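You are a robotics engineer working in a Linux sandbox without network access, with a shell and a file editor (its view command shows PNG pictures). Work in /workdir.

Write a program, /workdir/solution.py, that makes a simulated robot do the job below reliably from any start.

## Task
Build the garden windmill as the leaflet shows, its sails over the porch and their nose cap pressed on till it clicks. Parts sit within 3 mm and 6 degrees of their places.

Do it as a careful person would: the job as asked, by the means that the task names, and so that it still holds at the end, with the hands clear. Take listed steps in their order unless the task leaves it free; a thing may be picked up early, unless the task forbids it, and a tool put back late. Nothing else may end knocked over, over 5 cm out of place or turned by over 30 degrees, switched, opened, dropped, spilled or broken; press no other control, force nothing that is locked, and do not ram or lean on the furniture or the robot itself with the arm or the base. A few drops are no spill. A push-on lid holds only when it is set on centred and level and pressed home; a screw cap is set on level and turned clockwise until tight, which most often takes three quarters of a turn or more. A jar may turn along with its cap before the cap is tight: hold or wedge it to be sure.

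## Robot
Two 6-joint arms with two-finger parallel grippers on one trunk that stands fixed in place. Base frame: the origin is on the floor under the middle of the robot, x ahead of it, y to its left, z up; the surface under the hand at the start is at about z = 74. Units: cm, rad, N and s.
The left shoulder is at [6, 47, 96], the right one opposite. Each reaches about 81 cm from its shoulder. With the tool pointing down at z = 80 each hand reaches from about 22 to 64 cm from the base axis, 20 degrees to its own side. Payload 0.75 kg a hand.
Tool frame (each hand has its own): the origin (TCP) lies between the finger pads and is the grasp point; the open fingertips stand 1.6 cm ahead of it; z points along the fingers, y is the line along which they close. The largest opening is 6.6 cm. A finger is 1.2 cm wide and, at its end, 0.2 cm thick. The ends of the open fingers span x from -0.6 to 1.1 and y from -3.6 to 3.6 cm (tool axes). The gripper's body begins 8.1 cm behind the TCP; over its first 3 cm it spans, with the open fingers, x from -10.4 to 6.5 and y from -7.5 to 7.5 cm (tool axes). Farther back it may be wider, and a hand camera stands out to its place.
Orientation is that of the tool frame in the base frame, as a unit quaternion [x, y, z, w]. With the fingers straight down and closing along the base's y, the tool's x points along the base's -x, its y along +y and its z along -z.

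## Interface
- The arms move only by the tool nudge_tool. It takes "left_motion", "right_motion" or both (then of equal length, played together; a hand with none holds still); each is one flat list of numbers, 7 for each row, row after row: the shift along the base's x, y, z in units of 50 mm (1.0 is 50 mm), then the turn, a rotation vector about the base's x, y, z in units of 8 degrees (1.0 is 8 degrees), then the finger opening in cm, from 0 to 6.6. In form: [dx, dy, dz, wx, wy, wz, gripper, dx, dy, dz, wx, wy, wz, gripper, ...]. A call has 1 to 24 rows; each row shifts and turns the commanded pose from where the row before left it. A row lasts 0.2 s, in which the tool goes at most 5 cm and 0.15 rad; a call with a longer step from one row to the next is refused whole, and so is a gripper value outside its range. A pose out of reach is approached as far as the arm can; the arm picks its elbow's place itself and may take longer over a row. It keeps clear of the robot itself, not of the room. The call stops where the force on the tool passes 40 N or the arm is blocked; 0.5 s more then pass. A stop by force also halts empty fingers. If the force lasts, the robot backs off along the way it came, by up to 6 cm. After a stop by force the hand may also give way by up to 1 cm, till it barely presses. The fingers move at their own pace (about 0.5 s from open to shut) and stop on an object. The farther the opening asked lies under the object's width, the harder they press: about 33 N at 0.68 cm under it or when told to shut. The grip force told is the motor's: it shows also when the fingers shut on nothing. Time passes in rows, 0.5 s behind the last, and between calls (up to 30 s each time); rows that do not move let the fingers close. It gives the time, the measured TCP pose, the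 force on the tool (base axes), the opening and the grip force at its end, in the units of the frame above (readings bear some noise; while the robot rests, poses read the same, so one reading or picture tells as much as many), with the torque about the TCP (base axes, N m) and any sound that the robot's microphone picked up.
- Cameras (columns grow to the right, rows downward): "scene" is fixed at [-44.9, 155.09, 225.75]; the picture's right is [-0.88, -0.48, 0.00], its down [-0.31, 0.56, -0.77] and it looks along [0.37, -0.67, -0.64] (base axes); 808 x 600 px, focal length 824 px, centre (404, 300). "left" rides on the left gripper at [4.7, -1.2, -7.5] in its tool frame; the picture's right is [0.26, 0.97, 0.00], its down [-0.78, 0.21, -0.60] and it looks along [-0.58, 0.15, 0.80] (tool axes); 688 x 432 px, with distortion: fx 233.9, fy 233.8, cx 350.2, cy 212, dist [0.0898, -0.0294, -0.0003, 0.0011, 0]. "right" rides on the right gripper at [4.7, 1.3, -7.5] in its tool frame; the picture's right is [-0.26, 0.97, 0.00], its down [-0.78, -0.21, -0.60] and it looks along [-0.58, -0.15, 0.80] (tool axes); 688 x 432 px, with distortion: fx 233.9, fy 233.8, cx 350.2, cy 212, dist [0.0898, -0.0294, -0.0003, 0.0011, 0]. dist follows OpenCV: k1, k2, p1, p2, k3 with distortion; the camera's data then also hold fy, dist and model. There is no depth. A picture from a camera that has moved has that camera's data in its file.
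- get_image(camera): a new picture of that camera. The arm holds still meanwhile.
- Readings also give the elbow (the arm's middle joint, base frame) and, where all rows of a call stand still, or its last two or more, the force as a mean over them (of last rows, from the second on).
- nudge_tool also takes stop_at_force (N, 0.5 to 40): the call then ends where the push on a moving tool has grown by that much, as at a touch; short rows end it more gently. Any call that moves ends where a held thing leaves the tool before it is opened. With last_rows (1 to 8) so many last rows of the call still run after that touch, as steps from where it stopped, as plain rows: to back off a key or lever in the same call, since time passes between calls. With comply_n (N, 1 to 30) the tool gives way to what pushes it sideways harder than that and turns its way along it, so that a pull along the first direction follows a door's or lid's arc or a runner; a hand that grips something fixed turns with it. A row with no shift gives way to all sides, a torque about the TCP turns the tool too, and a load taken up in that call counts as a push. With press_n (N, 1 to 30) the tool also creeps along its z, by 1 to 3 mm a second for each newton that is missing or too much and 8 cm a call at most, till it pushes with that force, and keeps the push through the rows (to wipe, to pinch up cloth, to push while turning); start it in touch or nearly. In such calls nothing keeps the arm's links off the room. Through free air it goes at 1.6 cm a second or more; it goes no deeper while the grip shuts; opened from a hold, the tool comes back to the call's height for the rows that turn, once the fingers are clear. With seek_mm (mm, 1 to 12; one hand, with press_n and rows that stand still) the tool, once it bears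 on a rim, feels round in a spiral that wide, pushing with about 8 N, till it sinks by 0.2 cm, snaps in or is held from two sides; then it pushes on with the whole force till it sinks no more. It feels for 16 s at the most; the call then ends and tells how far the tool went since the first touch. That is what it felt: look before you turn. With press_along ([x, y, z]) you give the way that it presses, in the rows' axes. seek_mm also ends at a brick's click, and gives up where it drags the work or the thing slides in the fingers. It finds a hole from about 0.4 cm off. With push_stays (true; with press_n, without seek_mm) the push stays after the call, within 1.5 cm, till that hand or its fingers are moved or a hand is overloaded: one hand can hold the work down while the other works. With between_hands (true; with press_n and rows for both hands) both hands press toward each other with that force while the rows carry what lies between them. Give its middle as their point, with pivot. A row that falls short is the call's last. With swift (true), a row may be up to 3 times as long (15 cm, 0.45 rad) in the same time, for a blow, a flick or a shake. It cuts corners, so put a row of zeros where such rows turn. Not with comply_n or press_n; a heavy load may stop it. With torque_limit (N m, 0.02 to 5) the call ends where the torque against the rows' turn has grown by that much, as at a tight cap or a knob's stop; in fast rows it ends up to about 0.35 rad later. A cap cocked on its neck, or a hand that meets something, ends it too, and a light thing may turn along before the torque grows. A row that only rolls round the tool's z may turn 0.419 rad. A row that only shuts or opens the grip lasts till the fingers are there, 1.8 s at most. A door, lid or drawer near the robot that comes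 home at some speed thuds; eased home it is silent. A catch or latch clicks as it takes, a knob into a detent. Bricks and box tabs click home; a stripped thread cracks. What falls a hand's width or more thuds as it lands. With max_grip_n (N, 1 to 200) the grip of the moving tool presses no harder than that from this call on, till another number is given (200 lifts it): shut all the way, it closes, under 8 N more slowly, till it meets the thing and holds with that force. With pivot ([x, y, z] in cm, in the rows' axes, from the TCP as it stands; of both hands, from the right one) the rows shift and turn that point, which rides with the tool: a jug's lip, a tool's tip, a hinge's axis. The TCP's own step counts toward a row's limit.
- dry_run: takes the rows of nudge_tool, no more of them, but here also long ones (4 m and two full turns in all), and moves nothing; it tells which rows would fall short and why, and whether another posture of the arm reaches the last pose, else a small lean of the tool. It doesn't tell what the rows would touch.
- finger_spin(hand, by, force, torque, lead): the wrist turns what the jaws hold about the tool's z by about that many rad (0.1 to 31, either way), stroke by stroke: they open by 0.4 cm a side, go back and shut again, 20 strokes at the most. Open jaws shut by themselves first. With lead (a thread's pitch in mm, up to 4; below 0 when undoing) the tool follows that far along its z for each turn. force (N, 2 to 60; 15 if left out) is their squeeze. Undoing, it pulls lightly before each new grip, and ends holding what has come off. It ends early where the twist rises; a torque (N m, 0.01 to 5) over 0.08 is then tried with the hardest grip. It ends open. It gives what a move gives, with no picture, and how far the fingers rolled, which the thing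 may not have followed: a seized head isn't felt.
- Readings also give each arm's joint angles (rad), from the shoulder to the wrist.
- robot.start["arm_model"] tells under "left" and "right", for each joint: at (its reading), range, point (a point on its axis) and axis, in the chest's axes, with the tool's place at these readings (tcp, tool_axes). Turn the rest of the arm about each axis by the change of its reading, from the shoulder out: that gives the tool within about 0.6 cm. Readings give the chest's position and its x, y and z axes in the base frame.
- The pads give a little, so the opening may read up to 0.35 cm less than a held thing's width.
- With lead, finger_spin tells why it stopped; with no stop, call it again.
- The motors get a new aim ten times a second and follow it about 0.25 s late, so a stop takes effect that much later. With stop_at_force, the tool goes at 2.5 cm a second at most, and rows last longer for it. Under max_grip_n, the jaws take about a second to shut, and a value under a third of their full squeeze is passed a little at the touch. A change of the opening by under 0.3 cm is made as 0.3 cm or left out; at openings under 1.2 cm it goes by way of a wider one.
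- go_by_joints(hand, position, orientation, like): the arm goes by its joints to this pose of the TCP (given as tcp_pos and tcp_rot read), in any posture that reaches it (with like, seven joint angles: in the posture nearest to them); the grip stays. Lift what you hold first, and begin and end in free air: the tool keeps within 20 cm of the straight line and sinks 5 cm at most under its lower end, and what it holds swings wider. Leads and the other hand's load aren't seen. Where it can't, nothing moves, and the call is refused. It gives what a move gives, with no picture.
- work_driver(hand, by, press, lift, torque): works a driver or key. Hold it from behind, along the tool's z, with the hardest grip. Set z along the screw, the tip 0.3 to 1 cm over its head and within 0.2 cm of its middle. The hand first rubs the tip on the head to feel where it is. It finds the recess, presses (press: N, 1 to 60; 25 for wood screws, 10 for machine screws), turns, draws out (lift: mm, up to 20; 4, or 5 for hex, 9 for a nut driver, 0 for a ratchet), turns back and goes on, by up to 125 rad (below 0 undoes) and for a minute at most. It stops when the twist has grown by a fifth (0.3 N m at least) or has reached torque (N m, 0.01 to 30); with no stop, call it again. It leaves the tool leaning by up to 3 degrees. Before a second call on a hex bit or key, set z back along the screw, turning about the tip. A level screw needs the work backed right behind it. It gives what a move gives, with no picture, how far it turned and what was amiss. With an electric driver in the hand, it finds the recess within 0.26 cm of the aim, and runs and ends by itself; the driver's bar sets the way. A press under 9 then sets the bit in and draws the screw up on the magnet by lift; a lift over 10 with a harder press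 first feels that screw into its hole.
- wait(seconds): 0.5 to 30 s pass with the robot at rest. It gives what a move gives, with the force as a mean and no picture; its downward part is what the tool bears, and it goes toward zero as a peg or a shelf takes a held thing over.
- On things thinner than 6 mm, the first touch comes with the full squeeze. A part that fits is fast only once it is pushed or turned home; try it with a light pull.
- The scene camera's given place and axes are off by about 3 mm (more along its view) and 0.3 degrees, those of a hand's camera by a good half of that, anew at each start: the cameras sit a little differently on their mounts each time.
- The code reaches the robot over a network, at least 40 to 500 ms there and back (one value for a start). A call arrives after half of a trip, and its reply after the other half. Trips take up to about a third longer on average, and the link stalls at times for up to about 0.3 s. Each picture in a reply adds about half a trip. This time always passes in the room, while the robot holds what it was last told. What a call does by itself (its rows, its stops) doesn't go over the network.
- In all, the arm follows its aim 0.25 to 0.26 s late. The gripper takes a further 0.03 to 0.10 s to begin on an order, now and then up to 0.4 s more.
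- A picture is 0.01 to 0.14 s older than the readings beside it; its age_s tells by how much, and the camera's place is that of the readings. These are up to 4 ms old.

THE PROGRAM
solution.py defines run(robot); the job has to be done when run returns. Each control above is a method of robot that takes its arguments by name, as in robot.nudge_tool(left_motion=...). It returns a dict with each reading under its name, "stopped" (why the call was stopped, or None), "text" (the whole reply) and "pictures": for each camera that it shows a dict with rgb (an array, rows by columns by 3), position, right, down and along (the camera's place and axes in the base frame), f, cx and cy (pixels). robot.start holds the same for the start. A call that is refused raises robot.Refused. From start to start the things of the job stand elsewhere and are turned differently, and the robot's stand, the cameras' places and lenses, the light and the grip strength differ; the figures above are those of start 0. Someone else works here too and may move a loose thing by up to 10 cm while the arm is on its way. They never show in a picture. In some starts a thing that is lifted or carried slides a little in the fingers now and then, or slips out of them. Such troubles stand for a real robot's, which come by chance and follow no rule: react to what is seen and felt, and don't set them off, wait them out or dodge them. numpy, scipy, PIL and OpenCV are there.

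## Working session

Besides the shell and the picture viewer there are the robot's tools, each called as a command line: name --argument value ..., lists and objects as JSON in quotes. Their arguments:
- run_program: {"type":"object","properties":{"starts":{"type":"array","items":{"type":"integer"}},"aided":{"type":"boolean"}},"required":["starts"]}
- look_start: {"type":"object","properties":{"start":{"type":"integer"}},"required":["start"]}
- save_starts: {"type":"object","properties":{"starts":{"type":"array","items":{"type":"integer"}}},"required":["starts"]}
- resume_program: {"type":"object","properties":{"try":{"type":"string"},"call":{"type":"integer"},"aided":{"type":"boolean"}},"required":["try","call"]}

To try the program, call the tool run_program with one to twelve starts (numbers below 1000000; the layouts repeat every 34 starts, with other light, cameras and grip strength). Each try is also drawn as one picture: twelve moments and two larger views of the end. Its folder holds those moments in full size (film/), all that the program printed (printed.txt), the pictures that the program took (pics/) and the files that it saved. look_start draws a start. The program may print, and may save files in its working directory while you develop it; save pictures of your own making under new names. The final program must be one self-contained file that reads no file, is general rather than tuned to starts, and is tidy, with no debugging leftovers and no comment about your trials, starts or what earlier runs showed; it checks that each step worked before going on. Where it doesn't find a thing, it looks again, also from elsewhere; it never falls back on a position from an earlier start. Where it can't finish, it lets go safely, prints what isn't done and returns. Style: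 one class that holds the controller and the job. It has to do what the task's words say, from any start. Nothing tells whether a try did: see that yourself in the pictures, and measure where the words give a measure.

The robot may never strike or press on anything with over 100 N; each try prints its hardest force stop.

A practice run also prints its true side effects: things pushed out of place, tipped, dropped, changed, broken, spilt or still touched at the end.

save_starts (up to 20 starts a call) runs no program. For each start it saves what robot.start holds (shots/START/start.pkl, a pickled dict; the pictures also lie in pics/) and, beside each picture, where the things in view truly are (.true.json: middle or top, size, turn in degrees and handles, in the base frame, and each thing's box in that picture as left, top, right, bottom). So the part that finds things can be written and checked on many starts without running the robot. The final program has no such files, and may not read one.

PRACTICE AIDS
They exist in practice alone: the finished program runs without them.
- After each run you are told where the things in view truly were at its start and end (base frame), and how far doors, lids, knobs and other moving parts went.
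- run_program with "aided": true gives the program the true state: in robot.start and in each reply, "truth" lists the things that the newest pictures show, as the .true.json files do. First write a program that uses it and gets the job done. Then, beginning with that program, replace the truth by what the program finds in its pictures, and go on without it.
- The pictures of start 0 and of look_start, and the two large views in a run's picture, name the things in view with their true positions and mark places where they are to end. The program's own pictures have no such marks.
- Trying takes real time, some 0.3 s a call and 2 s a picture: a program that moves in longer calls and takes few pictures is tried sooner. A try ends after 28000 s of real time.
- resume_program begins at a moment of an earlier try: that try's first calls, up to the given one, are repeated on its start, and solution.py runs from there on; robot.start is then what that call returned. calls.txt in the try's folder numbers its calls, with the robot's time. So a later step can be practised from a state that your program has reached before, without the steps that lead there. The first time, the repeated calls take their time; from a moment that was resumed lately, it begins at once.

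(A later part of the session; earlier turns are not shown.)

```bash
cd /workdir && df -h . | tail -1 && wc -l src/*.py
```

```text
/dev/vda        252G   37G   45G  46% /
   117 src/a_geom.py
   228 src/b_models.py
   154 src/c_arm.py
   440 src/d_vision.py
   486 src/e_belief.py
   113 src/f_motion.py
   282 src/g_plan.py
   560 src/h_job.py
  2380 total
```

```bash
cd /workdir && cat src/h_job.py
```

```text
    # ------------------------------------------------------------ finding parts

    def survey(self):
        """Pictures of the whole table from both hands; after the first time, from other places."""
        views = []
        for x, y, heading, pitch in OUTLOOKS + self.random.uniform((-5, 0, -25, -8), (0, 4, 25, 0)) * bool(self.parts or self.failures):
            for hand, side in zip(HANDS, (1, -1)):
                tools = upright(x, side * y, np.array([106, 115]), side * heading * DEG) @ spin(Y, np.pi - pitch * DEG)
                postures = solve_joints(inv(SHOULDERS[hand]) @ tools)
                usable = (joint_room(postures) > 0) & (self.clearance(hand, postures, hand_balls(WIDEST), self.obstacles()) > 2)
                if usable.any():
                    self.travel(hand, postures[usable.argmax()])
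                    views.append(self.snap(hand))
        return views

    def take_stock(self):
        views = self.survey()
        self.anchor_cameras(views)
        for name in SEARCH_ORDER:
            found = self.discover(views, name, self.on_table)
            if name != "leaflet" and (not found or found.merit < SURE):
                self.unsure.append(name)
        self.learn_from(views, [name for name in self.parts if name != "leaflet"])
        for name in self.parts.keys() & LOOKALIKES:
            self.face_right_way(views, name)
        self.unsure = [name for name in self.unsure if name not in self.parts or not self.search_near(name)]

    def search_near(self, name):
        """Looks for a part afresh round the place where it should be; one that was aloft may lie on other things."""
        x, y, z = place_of(self.pose_of(name))
        views = list(self.look_around(np.array([x, y, max(z - 5, TABLE)])))
        return self.discover(views, name, lambda points: self.on_table(points) & (length(points[..., :2] - (x, y)) < 25),
                             self.aloft(name))

    def nearer_hand(self, point):
        """The hand nearer to a point, after the other one has made room."""
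        hand = HANDS[int(point[Y] < 0)]
        self.park(OTHER[hand])
        return hand

    def look_around(self, point, axis=UP, distance=28):
        """Pictures of a place, taken nearly along an axis, each from another side and with the camera turned another way."""
        hand = self.nearer_hand(point)
        postures = self.viewpoints(hand, point, distance)
        cameras = self.camera(hand, postures)
        sights = unit(place_of(cameras) - point)
        merits = np.abs(sights @ axis) * (sights[:, Z] > 0.4)
        for _ in range(min(3, len(postures))):
            best = merits.argmax()
            self.travel(hand, postures[best])
            yield self.snap(hand)
            turned, aside = length(cameras[:, :3, X] - cameras[best, :3, X]), length(sights - sights[best])
            merits = np.min([merits, 0.6 * turned, 0.5 + 0.7 * aside], axis=0)

    def make_out_front(self, name):
        """Looks at the ends of a nearly symmetric part till it is clear which way it faces."""
        pose, views = self.pose_of(name), []
        for view in self.look_around(apply(pose, [MODELS[name].middle])[0], pose[:3, Y], 15 + MODELS[name].radius):
            views.append(view)
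            self.observe(view, name, upset=self.upset_of(name)[name])
            self.face_right_way(views, name)
            if not self.reversible[name]:
                return
        self.reversible[name] = False

    def review(self, name):
        """Looks at a part from several sides; gives whether it is still there, and notes if it has risen from its seat."""
        point, eyes, score = apply(self.pose_of(name), [MODELS[name].middle])[0], [], 0
        hand, loose = self.nearer_hand(point), name in FITTINGS + ["deck"] and self.mounted(name)
        while len(eyes) < 3 and abs(score) < 2 and (posture := self.vantage(hand, point, [name], eyes)) is not None:
            self.travel(hand, posture)
            view = self.look(hand, **self.upset_of(name), **({name: (JOLT, np.eye(4))} if loose else {}))
            eyes.append(place_of(view.pose))
            score += 1 if name in view.found else -1
        self.trace("review", name, score)
        if loose and score > 0 and not self.sits(name, SEATS[name]):
            self.parts[name].seat = None
        self.reviewed = name if score > 0 else None
        return score > 0

    def find(self, name):
        """Looks for a part where it should be, then round that place, then all over the table."""
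        if name in self.parts:
            dropped = self.aloft(name) and not self.parts[name].on
            if not dropped and self.review(name):
                return
            base = self.chain(name)[-1]
            name = base if base != name and not self.review(base) else name
            self.unsure += [other for other in self.pile(name)[1:] if not self.parts[other].seat]
            if self.search_near(name):
                return
        if not self.discover(self.survey(), name, self.on_table):
            raise RuntimeError(f"the {name} is nowhere to be seen")

    # ------------------------------------------------------------ handling parts

    def holds(self, hand):
        return self.arms[hand].load and self.arms[hand].width > 0.2

    def check_load(self, hand, **upsets):
        """Sees how the part lies in the fingers now, also through the other hand's camera if that stands by.

        Gives the parts that were seen well. A hand's own camera sees a flat part edge on, which tells little.
        """
        arm, seen = self.arms[hand], set()
        if not self.holds(hand):
            raise RuntimeError(f"the {arm.load} has left the hand")
        self.loosen(arm.load, (0.01, 0.003, 0.01, 0.003 / arm.grip.width, 0.005, 0.001), inv(self.hold(hand)) @ PAD)
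        for eye in (OTHER[hand], hand):
            if eye == hand and arm.grip.width < 0.6:
                seen |= set(self.look(eye, **upsets).found) - {arm.load}
            elif not self.arms[eye].parked:
                seen |= set(self.look(eye, **upsets, **{arm.load: (SLIP, inv(self.hold(hand)) @ PAD)}).found)
        return seen

    def base_tips(self, hand, seat):
        """Looks at the held part and its seat; gives whether the base has tipped, or may have."""
        hinged = {} if seat.hinge is None else {seat.on: (TIP, seat.hinge)}
        seen = self.check_load(hand, **hinged)
        return any(base not in seen or length(self.off_seat(base, SEATS[base])[3:5]) > 0.04 for base in hinged)

    def reach_for(self, name, hand, grip):
        """Brings the open jaws round a part, looking at it on the way."""
        arm, upsets, lag = self.arms[hand], self.upset_of(name), np.zeros(3)
        self.travel(hand, self.posture(hand, drawn_back(self.pose_of(name) @ grip.pose, UP, STAND_OFF)))
        for base, (spread, axes) in upsets.items():
            self.loosen(base, np.multiply(spread, 0.1), axes)
        if not {self.reviewed, *self.look(hand, **upsets).found} & set(self.chain(name)):
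            raise RuntimeError(f"the {name} is not where it was")
        arm.grip, self.reviewed = grip, None
        self.set_jaws(hand, grip.opening)
        self.glide(hand, drawn_back(self.pose_of(name) @ grip.pose, UP, 1.0))
        for allowed in (0.3, 0.5):
            due = self.pose_of(name) @ grip.pose
            self.edge_to(hand, self.posture(hand, shifted(due, np.clip(0.6 * lag, -0.4, 0.4))))
            lag = place_of((due - self.tool(hand)) @ PAD)
            self.look(hand)
            self.trace("at grip", untwist(inv(self.pose_of(name) @ grip.pose @ PAD) @ self.tool(hand) @ PAD))
            if length(place_of((self.pose_of(name) @ grip.pose - self.tool(hand)) @ PAD)) < allowed:
                return
        raise RuntimeError(f"the jaws did not get round the {name}")

    def relax(self, hand):
        """Takes the strain off an arm where it stands."""
        self.arms[hand].push[:] = 0
        self.set_aim(hand, self.aims(hand, self.arms[hand].joints, 0))

    def shut(self, name, hand):
        """Shuts the jaws and checks by their opening that they have met the part."""
        arm = self.arms[hand]
        self.set_jaws(hand, 0)
        if not -0.35 < arm.width - arm.grip.width < 0.2 + 3 * abs(arm.grip.skew):
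            raise RuntimeError(f"the jaws missed the {name}")

    def take(self, name, hand, grip):
        """Grips a part, which the jaws centre and square up between them."""
        arm, part = self.arms[hand], self.parts[name]
        self.reach_for(name, hand, grip)
        arm.origin, arm.tries = spot_at(part.pose), 3
        if part.seat:
            arm.origin = changed(part.seat, pose=inv(self.pose_of(part.on)) @ part.pose)
        self.shut(name, hand)
        base = part.on
        self.pass_to(name, hand)
        if base in FIXTURES + SAILS:
            self.loosen(base, (0.1, 0.1, 0.005, 0.001, 0.001, 0.015))
        if grip.skew:
            part.pose = part.pose @ spin(Z, grip.skew - np.copysign(cocking(grip, arm.width), grip.skew))
            self.loosen(name, JOLT)
            return self.check_load(hand)
        pad = grip.pose @ PAD
        self.loosen(name, (0.03, 0.2, 0.03, 0.05, 0.01, 0.05), pad)
        motion = np.zeros((6, len(self.doubt)))
        motion[:, self.slots[name]] = adjoint(inv(pad))
        motion[:, self.slots[hand, "mount"]] = adjoint(inv(part.pose @ pad))
        self.pin(motion, untwist(inv(PAD) @ self.hold(hand) @ pad), (9, 0.04, 9, 0.005 + 0.03 / grip.width, 9, 0.008))

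    def over_seat(self, hand, seat, offset):
        """The tool's pose that holds its part so far off a seat, in the axes of its entry."""
        return shifted(self.seat_pose(seat), self.entry(seat)[:3, :3] @ offset) @ inv(self.hold(hand))

    def watch(self, hand, seat):
        """Brings the other hand's camera to a new place from which it sees the held part meet its seat."""
        name, eye = self.arms[hand].load, OTHER[hand]
        posture = self.vantage(eye, place_of(self.entry(seat)), [name, seat.on or name],
                               [] if self.arms[eye].parked else [place_of(self.camera(eye))],
                               place_of(self.seat_pose(seat) - self.pose_of(name)))
        if posture is not None:
            self.travel(eye, posture)
            seen = self.check_load(hand)
            if seat.on and not seen & set(self.pile(self.chain(seat.on)[-1])):
                self.unsure.append(seat.on)
                raise RuntimeError(f"the {seat.on} is not where it was")

    def hover(self, hand, seat, spot, trim):
        """Holds the part still at a spot off the seat, and learns by how much the aim has to be trimmed for that.

        Gives whether the base has stayed at rest.
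        """
        name = self.arms[hand].load
        for _ in range(4):
            if spot[Z] > seat.rim:
                self.poise(hand, self.over_seat(hand, seat, spot + trim), 0.5 * self.entry(seat)[:3, Z])
            else:
                self.edge_to(hand, self.posture(hand, self.over_seat(hand, seat, spot + trim)))
            trim -= 0.5 * np.clip(self.off_seat(name, seat)[:3] - spot, -0.3, 0.3) * (spot[Z] > seat.rim)
            if self.base_tips(hand, seat):
                self.trace("tips", self.off_seat(name, seat))
                return False
            off = self.off_seat(name, seat)
            self.trace("hover", spot, off, trim)
            if (np.abs(off - np.r_[spot, 0, 0, 0]) < np.add(seat.play, (0.03, 0.03, 0.13, 0.02, 0.02, 0.01))).all():
                break
        return True

    def lower(self, hand, seat, spot, trim):
        """Feels toward the seat in short steps, which press only lightly, till the part stops or its base gives way."""
        name, start, stalls, gives = self.arms[hand].load, self.entry(seat), 0, False
        off = self.off_seat(name, seat)
        while stalls < 2 and off[Z] > seat.short + 0.04 and not gives:
            aside = spot[:2] + np.clip(off[:2] - spot[:2], -0.25, 0.25) * (off[Z] < min(seat.rim, 1.2) - 0.25)
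            depth = max(off[Z] - (0.25 if seat.yields else 0.35), seat.short - 0.1) - 0.15 * stalls
            self.edge_to(hand, self.posture(hand, self.over_seat(hand, seat, np.r_[aside, depth] + trim)))
            if seat.yields and self.off_seat(name, seat)[Z] < seat.rim - 0.1:
                self.allow_lean(seat)
                gives = self.base_tips(hand, seat) or place_of(inv(start) @ self.entry(seat))[Z] < -0.25
            before, off = off, self.off_seat(name, seat)
            stalls = stalls + 1 if before[Z] - off[Z] < 0.1 else 0
            self.trace("lower", off, place_of(inv(start) @ self.entry(seat)))
        if not seat.yields:
            self.check_load(hand)

    def hold_serves(self, hand, seat):
        """Whether the hand can take its part into a seat as it lies in the fingers now."""
        arm = self.arms[hand]
        posture = self.joints_for(hand, self.over_seat(hand, seat, np.zeros(3))[None])
        return joint_room(posture) > -0.08 and self.clearance(hand, posture, hand_balls(arm.width), self.obstacles([arm.load]), True) > -0.3

    def insert(self, hand, seat):
        """Offers the held part to its seat, each time where the opening most likely is, till it is in."""
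        name, trim = self.arms[hand].load, np.zeros(3)
        height = min(self.off_seat(name, seat)[Z] + 0.3, seat.rim + 0.25)
        guesses = self.random.normal(size=(500, 2)) * self.random.choice([0.05, 0.1, 0.16], (500, 1))
        guesses[0] = 0
        weights = np.ones(len(guesses))
        for attempt in range(14):
            if seat.on and attempt in (2, 6, 10):
                if height > seat.rim:
                    self.glide(hand, self.over_seat(hand, seat, np.r_[0.25 * seat.start[:2], seat.rim + 1]))
                self.watch(hand, seat)
            if seat is not self.arms[hand].origin and not self.hold_serves(hand, seat):
                raise RuntimeError(f"the {name} has slid too far in the fingers")
            spot = np.r_[guesses[(fits_in(guesses[:, None] - guesses, 0.03) @ weights).argmax() * (attempt > 2)], height]
            clear = self.hover(hand, seat, spot, trim)
            if clear:
                self.lower(hand, seat, spot, trim)
            off = self.off_seat(name, seat)
            if off[Z] < seat.enough:
                return
            weights *= 1 - 0.8 * fits_in(guesses - off[:2], 0.02)
            height = min(off[Z] + 0.4, seat.rim + (0.25 if clear else 1))
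            self.settle()
            self.edge_to(hand, self.posture(hand, self.over_seat(hand, seat, np.r_[off[:2], height] + trim)), True)
        self.unsure.append(seat.on or name)
        raise RuntimeError(f"the {name} does not go in")

    def squeeze(self, hand, give):
        """Pushes the hands toward each other along the shaft, ever harder, till the nose clicks or they have closed in by `give`."""
        other, along = OTHER[hand], -self.entry(SEATS["nose"])[:3, Z]
        homes, trims = {side: self.tool(side) for side in HANDS}, dict.fromkeys(HANDS, 0)
< truncated lines 272-274 >
...}
            sunk = (gone[hand] - gone[other]) @ along
            self.trace("press", force, sunk, gone[hand] @ self.pose_of("roof")[:3, :3], gone[other] @ self.pose_of("roof")[:3, :3], felt)
            if self.snapped or turn > 35 or felt > 34 or sunk > give:
                rise = -6.0
            if rise < 0 and force == 0:
                break
            steady = max(length(gone[other]), length(gone[hand] - sunk * along)) < 0.3
            force, aims = max(0.0, force + rise * (steady or rise < 0)), {}
            for side, sign in ((hand, 1), (other, -1)):
                self.arms[side].push[:3] = sign * force * along
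                due = self.posture(side, shifted(homes[side], along * sunk * (sign > 0)))
                miss = due - self.arms[side].joints
                trims[side] += 0.5 * (miss - np.clip(miss, -0.002, 0.002))
                aims[side] = [self.aims(side, due, 0) + trims[side]]
            reply = self.drive(**aims)
            felt = max(length(reply[f"{side}_wrist_force"]) for side in HANDS)

    def point_at_nose(self, hand):
        """Leaves the nose on its pin and brings the shut fingertips up to its dome."""
        arm, seat = self.arms[hand], SEATS["nose"]
        grip, out = arm.grip, self.entry(seat)[:3, Z]
        self.let_go(hand, out)
        self.seat("nose", changed(seat, pose=seat.pose @ move(z=0.15), play=(0.05, 0.05, 0.1, 0.04, 0.04, 0.02)))
        self.allow_lean(seat)
        self.look(hand)
        arm.grip = grip
        self.set_jaws(hand, 0)
        tool = self.tool(hand)
        tips = tool @ PAD @ move(np.clip(-3 * out @ tool[:3, X], -0.45, 0.45), 0, 0.3)
        tool = shifted(tool, place_of(self.pose_of("nose") @ move(z=MODELS["nose"].high[Z]) - tips))
        self.glide(hand, shifted(tool, 0.7 * out))
        self.edge_to(hand, self.posture(hand, tool))
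        self.trace("dome", untwist(inv(tool) @ self.tool(hand)), self.off_seat("nose", seat))

    def press_home(self, hand):
        """Presses the nose on till it clicks, while the other hand holds the cap against it.

        If it slides in the jaws before it clicks, the fingertips push it the rest of the way.
        """
        other, plan = OTHER[hand], self.backing(self.pose_of("roof"), self.obstacles())[HANDS.index(hand)]
        if not plan:
            raise RuntimeError("no hand can hold the cap")
        self.reach_for("roof", other, plan.grip)
        self.shut("roof", other)
        self.squeeze(hand, 0.5)
        if not self.snapped:
            self.point_at_nose(hand)
            self.squeeze(hand, 1.0)
        self.let_go(other, UP)

    def let_go(self, hand, out):
        """Opens the jaws and draws them back, as nearly by this direction as the arm's reach allows."""
        arm = self.arms[hand]
        if arm.load:
            self.pass_to(arm.load, None)
        self.relax(hand)
        self.set_jaws(hand, arm.grip.opening)
        arm.grip, tool = None, self.tool(hand)
        self.back_off(hand, [drawn_back(tool, way, share * STAND_OFF) for share in (1, 0.5) for way in (out, UP)])
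        self.open_wide(hand)

    def confirm(self, hand, name, seat):
        """Sees whether a part that has been let go sits in its seat."""
        self.settle()
        self.enter(name, self.seat_pose(seat), np.add(seat.play, (0.07, 0.07, 0.12, 0.02, 0.02, 0.02)), seat.on, seat.lead)
        seen = [other for eye in (hand, OTHER[hand]) if not self.arms[eye].parked
                for other in self.look(eye, **{name: (JOLT, seat.lead)} if eye == hand else {}).found]
        self.trace("left", name, name in seen, self.off_seat(name, seat))
        if seat.hinge is not None and seat.on not in seen:
            self.unsure.insert(0, seat.on)
        if not (name in seen and self.sits(name, seat) or self.review(name) and self.sits(name, seat)):
            raise RuntimeError(f"the {name} does not sit right")
        self.parts[name].seat = seat if seat.on else None

    def sits(self, name, seat):
        off = self.off_seat(name, seat)
        if seat is SEATS["nose"]:
            return self.snapped
        return not seat.on or length(off[:3] * (0.5, 0.5, 1)) < 0.25 and length(off[3:5 if name == "finial" else 6]) < 5 * DEG

    def deliver(self, hand, seat):
        """Takes the held part into a seat and leaves it there."""
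        name = self.arms[hand].load
        if not self.entered(name, seat):
            out = self.entry(SEATS[name])[:3, Z] if self.entered(name, SEATS[name]) else UP
            self.back_off(hand, [shifted(self.tool(hand), share * LIFT * out) for share in (1, 0.5)], 0.7)
            self.park(OTHER[hand])
            self.check_load(hand)
            self.trace("held", self.arms[hand].width, untwist(inv(PAD) @ self.hold(hand) @ self.arms[hand].grip.pose @ PAD))
            self.travel(hand, self.posture(hand, self.over_seat(hand, seat, seat.start)), 2.5)
            if not {name, seat.on or name} <= self.check_load(hand) or seat.on == "shaft":
                self.watch(hand, seat)
            self.glide(hand, self.over_seat(hand, seat, np.r_[0.25 * seat.start[:2], seat.rim + 1]))
        self.insert(hand, seat)
        self.arms[hand].tries = 0
        if seat is SEATS["nose"] and not self.snapped:
            self.press_home(hand)
        self.let_go(hand, self.entry(seat)[:3, Z])
        self.confirm(hand, name, seat)

    def carry(self, name, stations):
        """Takes a part on the first leg of a way through these stations; gives whether there is such a way."""
        for skew in np.array([0] if stations[0].seats[0].on else [0, 12, -12, 22, -22, 32, -32]) * DEG:
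            plan = self.choose(self.source(name, skew), *stations)
            if plan:
                grip, seat = plan.grip, stations[0].seats[plan.end]
                self.trace("plan", name, "to", seat.on, "skew", skew, plan.hand, plan.cost, grip.width, grip.pose[Z, X])
                if skew:
                    grip = Bag(pose=spin(Z, skew) @ grip.pose, width=grip.width, skew=skew, opening=WIDEST)
                self.park(OTHER[plan.hand])
                if not self.entered(name, seat):
                    self.relabel(name, MODELS[name].likes[plan.start])
                self.unsure.append(name)
                self.take(name, plan.hand, grip)
                self.deliver(plan.hand, seat)
                self.unsure.remove(name)
                return True
        return False

    def set_aside(self, name, keep_off=()):
        """Takes a part, and first what lies on it, to a place where it is out of the way."""
        for top in self.pile(name)[::-1]:
            if not self.carry(top, [self.free_spots(top, keep_off)]):
                raise RuntimeError(f"no hand can take the {top} away")

    def advance(self, name):
        """Takes a part to its seat or, where no grip allows that, to a place from which one does."""
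        for top in self.pile(name)[1:]:
            if not self.parts[top].seat:
                self.set_aside(top)
        if name == "nose":  # it pushes the sails home before it
            self.settle()
        goal = self.goal(name, [SEATS[name]])
        for side, plan in enumerate(self.backing(self.pose_of("roof"), self.obstacles()) if name == "nose" else ()):
            goal.table[side] += plan.cost if plan else np.inf
        if not any(self.carry(name, [self.free_spots(name) for _ in range(relays)] + [goal]) for relays in range(3)):
            raise RuntimeError(f"no hand can take the {name} to its place")

    def slide_foot(self, there):
        """Drags the foot by its peg toward a stance, as far as one grip allows. It is too heavy to lift."""
        way = drag_way(stance_of(self.pose_of("foot")), there)
        station = self.station("foot", standing(way))
        while True:
            counts = np.isfinite(station.table).cumprod(1).sum(1)
            costs = np.where(np.isfinite(station.table), station.table, 0).max(1) - counts
            side, number = divmod(costs.argmin(), costs.shape[1])
            if counts[side, number] < 2:
                raise RuntimeError("no hand can slide the foot")
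            if all(self.has_room(station, side, k, number) for k in range(counts[side, number])):
                break
        hand, grip = HANDS[side], station.thing.grips[number]
        self.park(OTHER[hand])
        self.unsure.append("foot")
        self.reach_for("foot", hand, grip)
        self.shut("foot", hand)
        self.trace("slide", way[0], there, counts[side, number], hand, grip.pose[Z, X])
        for step, tool in zip(np.diff(way, axis=0), station.tools[1:counts[side, number], number]):
            self.arms[hand].push[[0, 1, 5]] = DRAG * unit(step * SCRAPE) * SCRAPE
            held = inv(self.tool(hand)) @ self.pose_of("foot")
            self.glide(hand, tool, 1.2)
            self.relax(hand)
            self.enter("foot", standing(stance_of(self.tool(hand) @ held)), np.multiply(NUDGE, 0.4))
            if "foot" not in self.look(hand, **self.upset_of("foot")).found:
                raise RuntimeError("the foot has not followed the hand")
            slip = untwist(inv(self.pose_of("foot") @ grip.pose @ PAD) @ self.tool(hand) @ PAD)
            self.trace("slid", step, step[:2] @ tool[:2, :2], stance_of(self.pose_of("foot")), slip, self.arms[hand].width)
            if length(slip * (1, 1, 1, 3, 3, 3)) > 0.65:
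                break
        self.let_go(hand, UP)
        self.unsure.remove("foot")

    def true_up(self):
        """Moves the cap back over the foot's middle, from where the pushing has left it in the play of the joints."""
        plan = min(filter(None, self.backing(self.pose_of("roof"), self.obstacles())), key=lambda plan: plan.cost, default=None)
        if not plan:
            return
        hand, eye = plan.hand, OTHER[plan.hand]
        self.park(eye)
        self.reach_for("roof", hand, plan.grip)
        self.shut("roof", hand)
        posture = self.vantage(eye, place_of(self.pose_of("small")), ["foot", "floor", "red"])
        if posture is not None:
            self.travel(eye, posture)
        for _ in range(4):
            self.settle()
            seen = {name for side in HANDS for name in self.look(side).found}
            foot = self.pose_of("foot")
            cap, hub = inv(foot) @ self.pose_of("floor"), place_of(inv(self.pose_of("floor")) @ self.pose_of("red"))
            lean = upright(*place_of(cap)[:2], 0, yaw_of(cap) + np.clip(-hub[X] / hub[Y], -0.7 * DEG, 0.7 * DEG))
            self.trace("lean", place_of(cap), hub, yaw_of(cap) / DEG)
            if length(apply(lean, [0 * hub, hub]) - [0 * hub, hub]).max() < 0.1 or not seen & {"floor", *SAILS}:
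                break
            self.edge_to(hand, self.posture(hand, foot @ inv(foot @ lean) @ self.tool(hand)), True)
        self.let_go(hand, UP)

    def place_foot(self):
        """Slides the foot to where the hands can reach all seats, after clearing its way."""
        for slack in (1.2, 1.2, 0.6, 0.3):
            site = self.site()
            self.trace("site", stance_of(self.pose_of("foot")), site.legs, site.blockers, site.cost)
            if not site.legs:
                break
            for name in sorted(site.blockers, key=lambda name: len(self.pile(name))):
                self.set_aside(name, site.way[::3])
            for leg in np.repeat(site.legs, 10, axis=0):
                if length(stance_change(stance_of(self.pose_of("foot")), leg) * SCRAPE) > slack:
                    self.slide_foot(leg)
        self.sited = True

    # ------------------------------------------------------------ the whole job

    def free_hands(self):
        """Puts back what the hands hold and takes them away from whatever they touch."""
        for hand, arm in sorted(self.arms.items(), key=lambda item: bool(item[1].load)):
            if self.holds(hand) and arm.tries:
                arm.tries -= 1
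                self.deliver(hand, arm.origin)
            elif arm.grip:
                self.let_go(hand, -self.tool(hand)[:3, Z])

    def inspect(self):
        """Looks the mill over from both sides, and marks each loose fitting that isn't seen for a closer look."""
        point, seen = place_of(self.pose_of("deck")), set()
        for hand in HANDS:
            self.park(OTHER[hand])
            posture = self.vantage(hand, point, [name for name in FITTINGS if name not in seen])
            if posture is not None:
                self.travel(hand, posture)
                seen.update(self.look(hand).found)
        self.trace("unseen", set(STEPS) - seen)
        self.unsure += [name for name in FITTINGS if name not in seen]

    def steps_left(self):
        """What is still to be mounted, in the leaflet's order; of the railings, the farthest from the rack come first."""
        left = [name for name in STEPS if not self.mounted(name)]
        if left and left[0] in RAILINGS:
            rack = place_of(self.pose_of("rack"))
            left.sort(key=lambda name: -length(place_of(self.seat_pose(SEATS[name])) - rack) if name in RAILINGS else 0)
        return left

    def build(self):
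        """Works through the steps; after trouble it frees the hands, finds the parts again and goes on."""
        step, checks = "survey", []
        while self.failures.count(step) < PATIENCE:
            try:
                self.free_hands()
                if self.table is None:
                    self.take_stock()
                elif self.unsure:
                    self.find(self.unsure[0])
                    self.unsure.pop(0)
                elif any(self.reversible.values()):
                    self.make_out_front(max(self.reversible, key=self.reversible.get))
                elif not self.sited:
                    step = "foot"
                    self.place_foot()
                elif self.snapped and not self.mounted("nose"):
                    self.seat("nose", SEATS["nose"])
                elif self.steps_left():
                    step, checks = self.steps_left()[0], [self.true_up, self.inspect]
                    self.advance(step)
                elif checks:
                    checks.pop(0)()
                else:
                    break
            except Exception as trouble:
                print(f"Trouble with the {step}: {trouble}.")
                self.failures.append(step)
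        self.leave()

    def leave(self):
        """Lets go, takes the hands clear and tells how far the job has got."""
        for _ in range(6):
            try:
                self.free_hands()
                for hand in HANDS:
                    self.park(hand)
                break
            except Exception as trouble:
                print(f"Trouble in taking the hands clear: {trouble}.")
        left = self.steps_left()
        print(f"Not done: {', '.join(left)}." if left else "The windmill is built and its nose cap has clicked.")


def run(robot):
    Windmill(robot).build()
```

```bash
cd /workdir && cat src/a_geom.py src/b_models.py
```

```text
"""Builds the garden windmill with two arms, guided by the hand cameras.

Every part has a solid model. Its edges are fitted to the pictures, and one Kalman filter turns
the fits into the places of all parts and the true geometry of both arms. Grasps and paths are
planned on the same models. Lengths are in cm, angles in rad, poses are 4 x 4 matrices.
"""
from types import SimpleNamespace as Bag

import cv2
import numpy as np
from numpy.linalg import inv
from scipy.ndimage import distance_transform_edt
from scipy.spatial import ConvexHull
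from scipy.spatial.transform import Rotation

DEG = np.pi / 180
X, Y, Z = range(3)
UP = np.array([0.0, 0.0, 1.0])
TABLE = 74.0
TABLE_HALF = np.array([35.0, 68.0, 0.0])
HANDS = ("left", "right")
OTHER = dict(left="right", right="left")


def changed(bag, **changes):
    return Bag(**{**vars(bag), **changes})


# ---------------------------------------------------------------- poses

def move(x=0.0, y=0.0, z=0.0):
    pose = np.zeros(np.broadcast(x, y, z).shape + (4, 4)) + np.eye(4)
    pose[..., X, 3], pose[..., Y, 3], pose[..., Z, 3] = x, y, z
    return pose


def spin(axis, angle):
    pose = np.zeros(np.shape(angle) + (4, 4)) + np.eye(4)
    a, b = (axis + 1) % 3, (axis + 2) % 3
    pose[..., a, a] = pose[..., b, b] = np.cos(angle)
    pose[..., b, a] = np.sin(angle)
    pose[..., a, b] = -pose[..., b, a]
    return pose


def upright(x, y, z, yaw):
    return move(x, y, z) @ spin(Z, yaw)


def shifted(pose, by):
    return move(*np.moveaxis(np.asarray(by), -1, 0)) @ pose


def apply(pose, points):
    return np.asarray(points) @ np.swapaxes(pose[..., :3, :3], -1, -2) + pose[..., None, :3, 3]


def place_of(pose):
    return pose[..., :3, 3]


def yaw_of(pose):
    return np.arctan2(pose[..., Y, X], pose[..., X, X])


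def level_axes(pose):
    """The base frame's axes at a pose's place, given from that pose."""
    return inv(pose) @ move(*place_of(pose))


def stance_of(pose):
    """The x, y and yaw of a pose that stands on the table."""
    return np.array([pose[X, 3], pose[Y, 3], yaw_of(pose)])


def standing(stance):
    return upright(stance[..., 0], stance[..., 1], TABLE, stance[..., 2])


def stance_change(start, end):
    change = end - start
    change[..., 2] = wrap(change[..., 2])
    return change


def twist(step):
    """The pose of a shift and a rotation vector."""
    pose = move(step[..., X], step[..., Y], step[..., Z])
    pose[..., :3, :3] = Rotation.from_rotvec(step[..., 3:]).as_matrix()
    return pose


def untwist(pose):
    return np.concatenate([place_of(pose), Rotation.from_matrix(pose[..., :3, :3]).as_rotvec()], -1)


def adjoint(pose):
    """Carries a small twist from the pose's own axes into the axes that the pose is given in."""
    axes, (x, y, z) = pose[:3, :3], place_of(pose)
    out = np.zeros((6, 6))
    out[:3, :3] = out[3:, 3:] = axes
    out[:3, 3:] = np.array([[0, -z, y], [z, 0, -x], [-y, x, 0]]) @ axes
    return out


def wrap(angle, period=2 * np.pi):
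    return (angle + period / 2) % period - period / 2


def length(vector):
    return np.sqrt(np.square(vector).sum(-1))


def unit(vector):
    return vector / (length(vector)[..., None] + 1e-12)


# ---------------------------------------------------------------- solid models

PAINTS = dict(
    table=(217, 177, 113), green=(96, 130, 93), brick=(235, 140, 100), slab=(188, 180, 152),
    white=(295, 290, 262), pale=(278, 236, 150), thatch=(194, 160, 98), tar=(100, 92, 78),
    red=(250, 95, 70), cream=(255, 243, 197), yellow=(295, 238, 90), rack=(146, 111, 68),
    block=(195, 148, 92), iron=(80, 72, 62), plank=(228, 183, 107), door=(96, 130, 93), hole=(45, 40, 32),
    frame=(252, 248, 214), paper=(330, 330, 310))
SIDE_LIGHT = np.array([0.52, 0.46, 0.39])


def box(x0, x1, y0, y1, z0, z1):
    return np.array([(x, y, z) for x in (x0, x1) for y in (y0, y1) for z in (z0, z1)], float)


def post(width, depth, z0, z1):
    return box(-width / 2, width / 2, -depth / 2, depth / 2, z0, z1)


def stub(width, depth, z0, z1):
    """A post with a bevelled top."""
    return np.vstack([post(width, depth, z0, z1 - 0.22), post(width - 0.3, depth - 0.3, z0, z1)[1::2]])


def lathe(sides, *rings):
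    """Corners of a solid with a regular section; each ring is a width across flats and a height."""
    angles = (np.arange(sides) + 0.5) * 2 * np.pi / sides
    scale = 0.5 / np.cos(np.pi / sides)
    return np.array([(w * scale * np.cos(a), w * scale * np.sin(a), z) for w, z in rings for a in angles])


def prism(outline, y0, y1):
    return np.array([(x, y, z) for y in (y0, y1) for x, z in outline], float)


def around(times, shapes):
    return [(apply(spin(Z, k * 2 * np.pi / times), corners), paint)
            for k in range(times) for corners, paint in shapes]


def mirrored(shapes):
    return [(corners * (side, 1, 1), paint) for side in (1, -1) for corners, paint in shapes]


def solid_set(shapes, spacing):
    """Face planes and points along the edges of a union of convex, painted solids; faces in narrow gaps are darker."""
    planes, middles, points, tangents = [], [], [], []
    for corners, _ in shapes:
        faces = ConvexHull(corners).equations
        faces = faces[np.unique(faces.round(4) + 0.0, axis=0, return_index=True)[1]]
        on_face = (np.abs(corners @ faces[:, :3].T + faces[:, 3]) < 1e-3).astype(int)
        planes.append(faces)
        middles += list(on_face.T @ corners / on_face.sum(0)[:, None])
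        for a, b in corners[np.argwhere(np.triu(on_face @ on_face.T, 1) >= 2)]:
            count = max(1, round(length(b - a) / spacing))
            points += [a + (b - a) * (k + 0.5) / count for k in range(count)]
            tangents += [unit(b - a)] * count
    counts = [len(faces) for faces in planes]
    corners = np.vstack([corners for corners, _ in shapes])
    solids = Bag(shapes=shapes, planes=np.vstack(planes), first=np.cumsum([0] + counts[:-1]),
                 owner=np.repeat(np.arange(len(shapes)), counts), corners=corners,
                 low=corners.min(0), high=corners.max(0),
                 paints=np.repeat([PAINTS[paint] for _, paint in shapes], counts, axis=0).astype(float))
    near, far = (distance_to(solids, middles + away * solids.planes[:, :3]) for away in (0.1, 0.45))
    solids.paints[(near > 0) & (far < 0)] *= 0.45
    outside = distance_to(solids, np.array(points)) > -1e-3
    solids.points, solids.tangents = np.array(points)[outside], np.array(tangents)[outside]
    return solids


def distance_to(solids, points):
    """A lower bound of each point's distance from the solids; below zero inside."""
    heights = points @ solids.planes[:, :3].T + solids.planes[:, 3]
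    return np.maximum.reduceat(heights, solids.first, axis=1).min(1)


def model(shapes, key, turns=1, bulk=None, grips=()):
    """A thing: its looks, the paint that gives it away, its symmetry, its bulk and where to hold it."""
    thing = solid_set(shapes, 0.16)
    thing.key, thing.turns, thing.grips, thing.templates = key, turns, grips, {}
    thing.likes = spin(Z, np.arange(turns) * 2 * np.pi / turns)
    thing.bulk = solid_set([(corners, key) for corners in bulk] if bulk else shapes, 1.2)
    thing.radius, thing.middle = length(thing.corners[:, :2]).max(), (thing.low + thing.high) / 2
    thing.weight = 0.006 * sum(ConvexHull(corners).volume for corners, _ in shapes)
    return thing


def grip(across, width, depth, tilts, at=(0, 0), spare=1.4, cost=0.0):
    """Jaws closing at these headings, fingertips down to this height, the tool leaning by these angles."""
    return [Bag(pose=upright(*at, depth + 0.3 * np.cos(t) + 0.5 * abs(np.sin(t)), a * DEG) @ spin(Y, np.pi + t) @ inv(PAD),
                width=width, skew=0, opening=min(width + spare, WIDEST), cost=cost + (abs(t) - abs(tilts[0]) * DEG) ** 2)
            for a in across for t in np.multiply(tilts, DEG)]


def cocking(grip, opening):
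    """By how much a part must be turned between the jaws to keep them this far open."""
    angles = np.linspace(0, 0.7, 15)
    return np.interp(opening + 0.05, grip.width / np.cos(angles) + np.tan(angles), angles)


PAD = move(0.4, 0, 1.25)
WIDEST = 6.6
BY_X, BY_Y = (90, 270), (0, 180)
LEANS = (0, 10, -10, 20, -20, 30, -30, 40, -40, 50, -50, 60, -60)


def pegged(shapes, height, key, turns, bulk):
    peg = stub(3, 3, height, height + 1.41)
    return model(shapes + [(peg, "pale")], key, turns, bulk + [peg], grip(BY_X + BY_Y, 3.0, height + 0.25, LEANS))


def foot_model():
    slab, body = stub(15, 15, 0, 1.42), lathe(8, (9.6, 1.42), (9.6, 5.79))
    frame = mirrored([(box(1.37, 1.69, -6.75, -4.7, 1.42, 1.91), "frame")])
    frame.append((box(-1.69, 1.69, -7.09, -6.75, 1.42, 1.91), "frame"))
    windows = around(4, [(box(-0.7, 0.7, -4.91, -4.7, 2.93, 4.6), "slab")])[1:]
    return pegged([(slab, "slab"), (body, "brick")] + frame + windows, 5.79, "brick", 1,
                  [slab, body, box(-1.69, 1.69, -7.09, -4.7, 1.42, 1.91)])


def porch_model():
    return model([(post(2.6, 1.8, 0, 3.19), "white"), (prism([(-1.3, 3.19), (1.3, 3.19), (0, 3.92)], -0.9, 0.9), "red"),
                  (box(-0.79, 0.79, -0.95, -0.8, 0.6, 2.91), "door")], "red",
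                 grips=grip(BY_X, 2.6, 2.0, LEANS) + grip(BY_Y, 1.85, 2.0, LEANS))


def deck_model():
    slant = np.tan(np.pi / 8)
    walls = [[(side * r * slant, -r, 0) for side in (1, -1) for r in radii] for radii in ((7.08, 7.41), (7.99, 8.3))]
    end = np.array([(2.74, -7.41, 0), (2.74, -7.99, 0)])
    walls.append(np.vstack([end, apply(spin(Z, np.pi / 4), end * (-1, 1, 1)), [(7.99 * slant, -7.99, 0)]]))
    rim = around(8, [(np.vstack([wall + 0.8 * UP, wall + 1.57 * UP]), "green") for wall in walls])
    plinth = lathe(8, (9.2, 0.8), (9.2, 1.8))
    return pegged([(lathe(8, (16.6, 0), (16.6, 0.8)), "plank"), (plinth, "white")] + rim, 1.8, "white", 4,
                  [lathe(8, (16.6, 0), (16.6, 1.57)), plinth])


def railing_model():
    balusters = [(post(0.42, 0.37, 1.1, 2.62) + (0.82 * k, 0, 0), "white") for k in range(-3, 4)]
    return model([(stub(5.4, 0.5, -1.1, 0) * (1, 1, -1), "white"), (post(5.4, 0.48, 2.62, 3.2), "white")] + balusters,
                 "white", 2, [post(5.4, 0.5, 0, 3.2)],
                 grip(BY_Y, 0.5, 2.1, LEANS[:9]) + grip(BY_X, 5.4, 2.6, LEANS[:9], spare=0.8, cost=1.5))


def storey_model(width, height, window):
    body = lathe(8, (width, 0), (width - 1.2, height - 0.01))
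    windows = around(4, [(box(-window / 2, window / 2, 0.25 - width / 2, -2, 1.35, 1.35 + 1.19 * window), "slab")])
    return pegged([(body, "thatch")] + windows, height - 0.01, "pale", 4, [body])


def floor_model():
    base = post(5.8, 7.8, 0, 1.8)
    cheeks = [box(0.5, 1.85, -2.06, 2.94, 1.8, 2.6), box(1.12, 1.85, -2.94, -2.06, 1.8, 2.6),
              box(0.5, 1.85, -3.4, -2.94, 1.8, 2.6)]
    return model([(base, "green"), (box(-1.85, 1.85, 2.94, 3.4, 1.8, 2.6), "pale"),
                  (box(-2.4, 2.4, -3.95, -3.8, 0.33, 1.47), "white")] + mirrored([(cheek, "pale") for cheek in cheeks]),
                 "green", 1, [base, post(3.7, 6.8, 1.8, 2.6)], grip(BY_X, 3.7, 1.98, LEANS))


def shaft_model():
    pieces = [post(0.8, 1.6, 0, 7.6), post(2, 1.6, 5.0, 5.7), stub(0.8, 1.2, 7.6, 8.8), stub(0.6, 0.9, 8.8, 10.0),
              lathe(12, (0.47, 10.0), (0.47, 10.7), (0.25, 10.88))]
    return model([(piece, "iron") for piece in pieces], "iron", 2,
                 grips=grip(BY_X, 0.8, 6.6, (50, -50, 60, -60, 70, -70) + LEANS[:9]))


def roof_model():
    def arch(radius):
        return [(radius * np.cos(a), 1.2 + radius * np.sin(a)) for a in np.linspace(0, np.pi, 13)]

    body = prism([(-2.91, 0), (2.91, 0)] + arch(2.91), -3.9, 3.9)
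    gable = [(prism(arch(2.48), -3.92, -3.8), "white")] + mirrored([(box(0.5, 1.95, -3.92, -3.8, 0, 1.2), "white")])
    holes = [(box(-0.5, 0.5, -3.93, -3.8, 0, 1.68), "hole"),
             (prism([(-0.35, 3), (0.35, 3), (-0.35, 4.08), (0.35, 4.08), (0, 4.12)], -0.45, 0.25), "hole")]
    return model([(body, "tar")] + gable + holes, "tar", 1, [body], grip(BY_X, 5.8, 0.5, LEANS))


def sails_model(cloth, hole_x, hole_y):
    arm = [(box(hole_x / 2, 1.4, -1.4, 1.4, 0, 1.2), "green"),
           (box(-hole_x / 2, hole_x / 2, hole_y / 2, 1.4, 0, 1.2), "green"),
           (box(1.4, 11.6, -0.33, 0.33, 0, 0.6), "green"), (box(3.2, 11.54, -3.39, -0.33, 0.25, 0.4), cloth)]
    arm += [(box(x - 0.105, x + 0.105, -3.35, -0.33, 0, 0.25), "white") for x in np.linspace(3.36, 11.4, 4)]
    blade = box(3.2, 11.55, -3.4, -0.33, 0, 0.39)
    bulk = [post(2.8, 2.8, 0, 1.2), post(23.2, 0.66, 0, 0.6), blade, blade * (-1, -1, 1)]
    return model(around(2, arm), cloth, 2, bulk, grip(BY_Y, 2.8, 0.25, LEANS) + grip(BY_X, 2.8, 0.72, LEANS, cost=0.4))


def finial_model():
    ball = lathe(12, *[(1.19 * np.cos(a), 3.21 + 0.59 * np.sin(a)) for a in np.arange(-75, 80, 30) * DEG])
    pieces = [lathe(12, (0.3, 0), (0.56, 0.18), (0.56, 1.1)), lathe(12, (1.37, 1.1), (1.37, 2.4), (0.95, 2.6)), ball]
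    return model([(piece, "red") for piece in pieces], "red", 24,
                 [lathe(8, (0.56, 0), (0.56, 1.1)), lathe(8, (1.4, 1.1), (1.4, 2.4), (1.1, 3.8))],
                 grip(range(0, 360, 15), 1.4, 1.45, LEANS + (75, -75, 90, -90)))


def nose_model():
    return model([(lathe(20, (1.99, 0), (1.99, 1.33), (1.2, 1.64), (0.3, 1.72)), "yellow")], "yellow", 24,
                 [lathe(8, (2, 0), (2, 1.7))], grip(range(0, 360, 15), 2.0, 0.3, LEANS[:11]))


RAILINGS = [f"railing {k + 1}" for k in range(8)]
RACK_PLACES = [move(x, 3.4 * row - 5.1, 1.0) for row in range(4) for x in (-3.5, 3.5)]
RACK = [(post(14, 12.4, 0, 1.0), "rack")] + [(box(-6.75, 6.75, y + 0.31 * side, y + 0.67 * side, 1.0, 1.7), "rack")
                                             for y in (-5.1, -1.7, 1.7, 5.1) for side in (1, -1)]
BLOCK = [(post(6, 5, 0, 3.2), "block"), (box(-3, 3, -7.5, -2.5, 0, 2), "block"),
         (box(-0.35, 0.35, -5.85, -5.15, 1.9, 2.01), "hole")]
BOARD = apply(spin(X, -29 * DEG), post(42, 0.02, 0, 30.2))
MODELS = dict(
    foot=foot_model(), porch=porch_model(), deck=deck_model(), **dict.fromkeys(RAILINGS, railing_model()),
    large=storey_model(9.2, 4.4, 1.35), medium=storey_model(8.0, 4.2, 1.17),
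    small=storey_model(6.8, 4.0, 1.0), floor=floor_model(), shaft=shaft_model(), roof=roof_model(),
    cream=sails_model("cream", 0.85, 1.27), red=sails_model("red", 0.96, 0.66),
    finial=finial_model(), nose=nose_model(), rack=model(RACK, "rack", 2, [post(14, 12.4, 0, 1.7)]),
    block=model(BLOCK, "block"),
    leaflet=model([(BOARD, "paper")], "paper", 1, [np.vstack([BOARD, BOARD * (1, 1, 0)])]))
MODELS["cap"] = Bag(bulk=MODELS["roof"].bulk, grips=grip(BY_X, 5.8, 0.3, LEANS, at=(0, 1.5)))
TOPPLED = dict(finial=[move(-1.9, 0, 0.685) @ spin(Y, np.pi / 2)])


def laden(name, seats):
    """One model for a thing and the parts that sit on it in these seats."""
    poses, shapes = {name: np.eye(4)}, list(MODELS[name].shapes)
    for other, seat in seats.items():
        poses[other], thing = poses[seat.on] @ seat.pose, MODELS[other]
        shapes += [(apply(poses[other], corners), paint) for corners, paint in (thing.bulk if other in RAILINGS else thing).shapes]
    return model(shapes, thing.key) if seats else MODELS[name]
```

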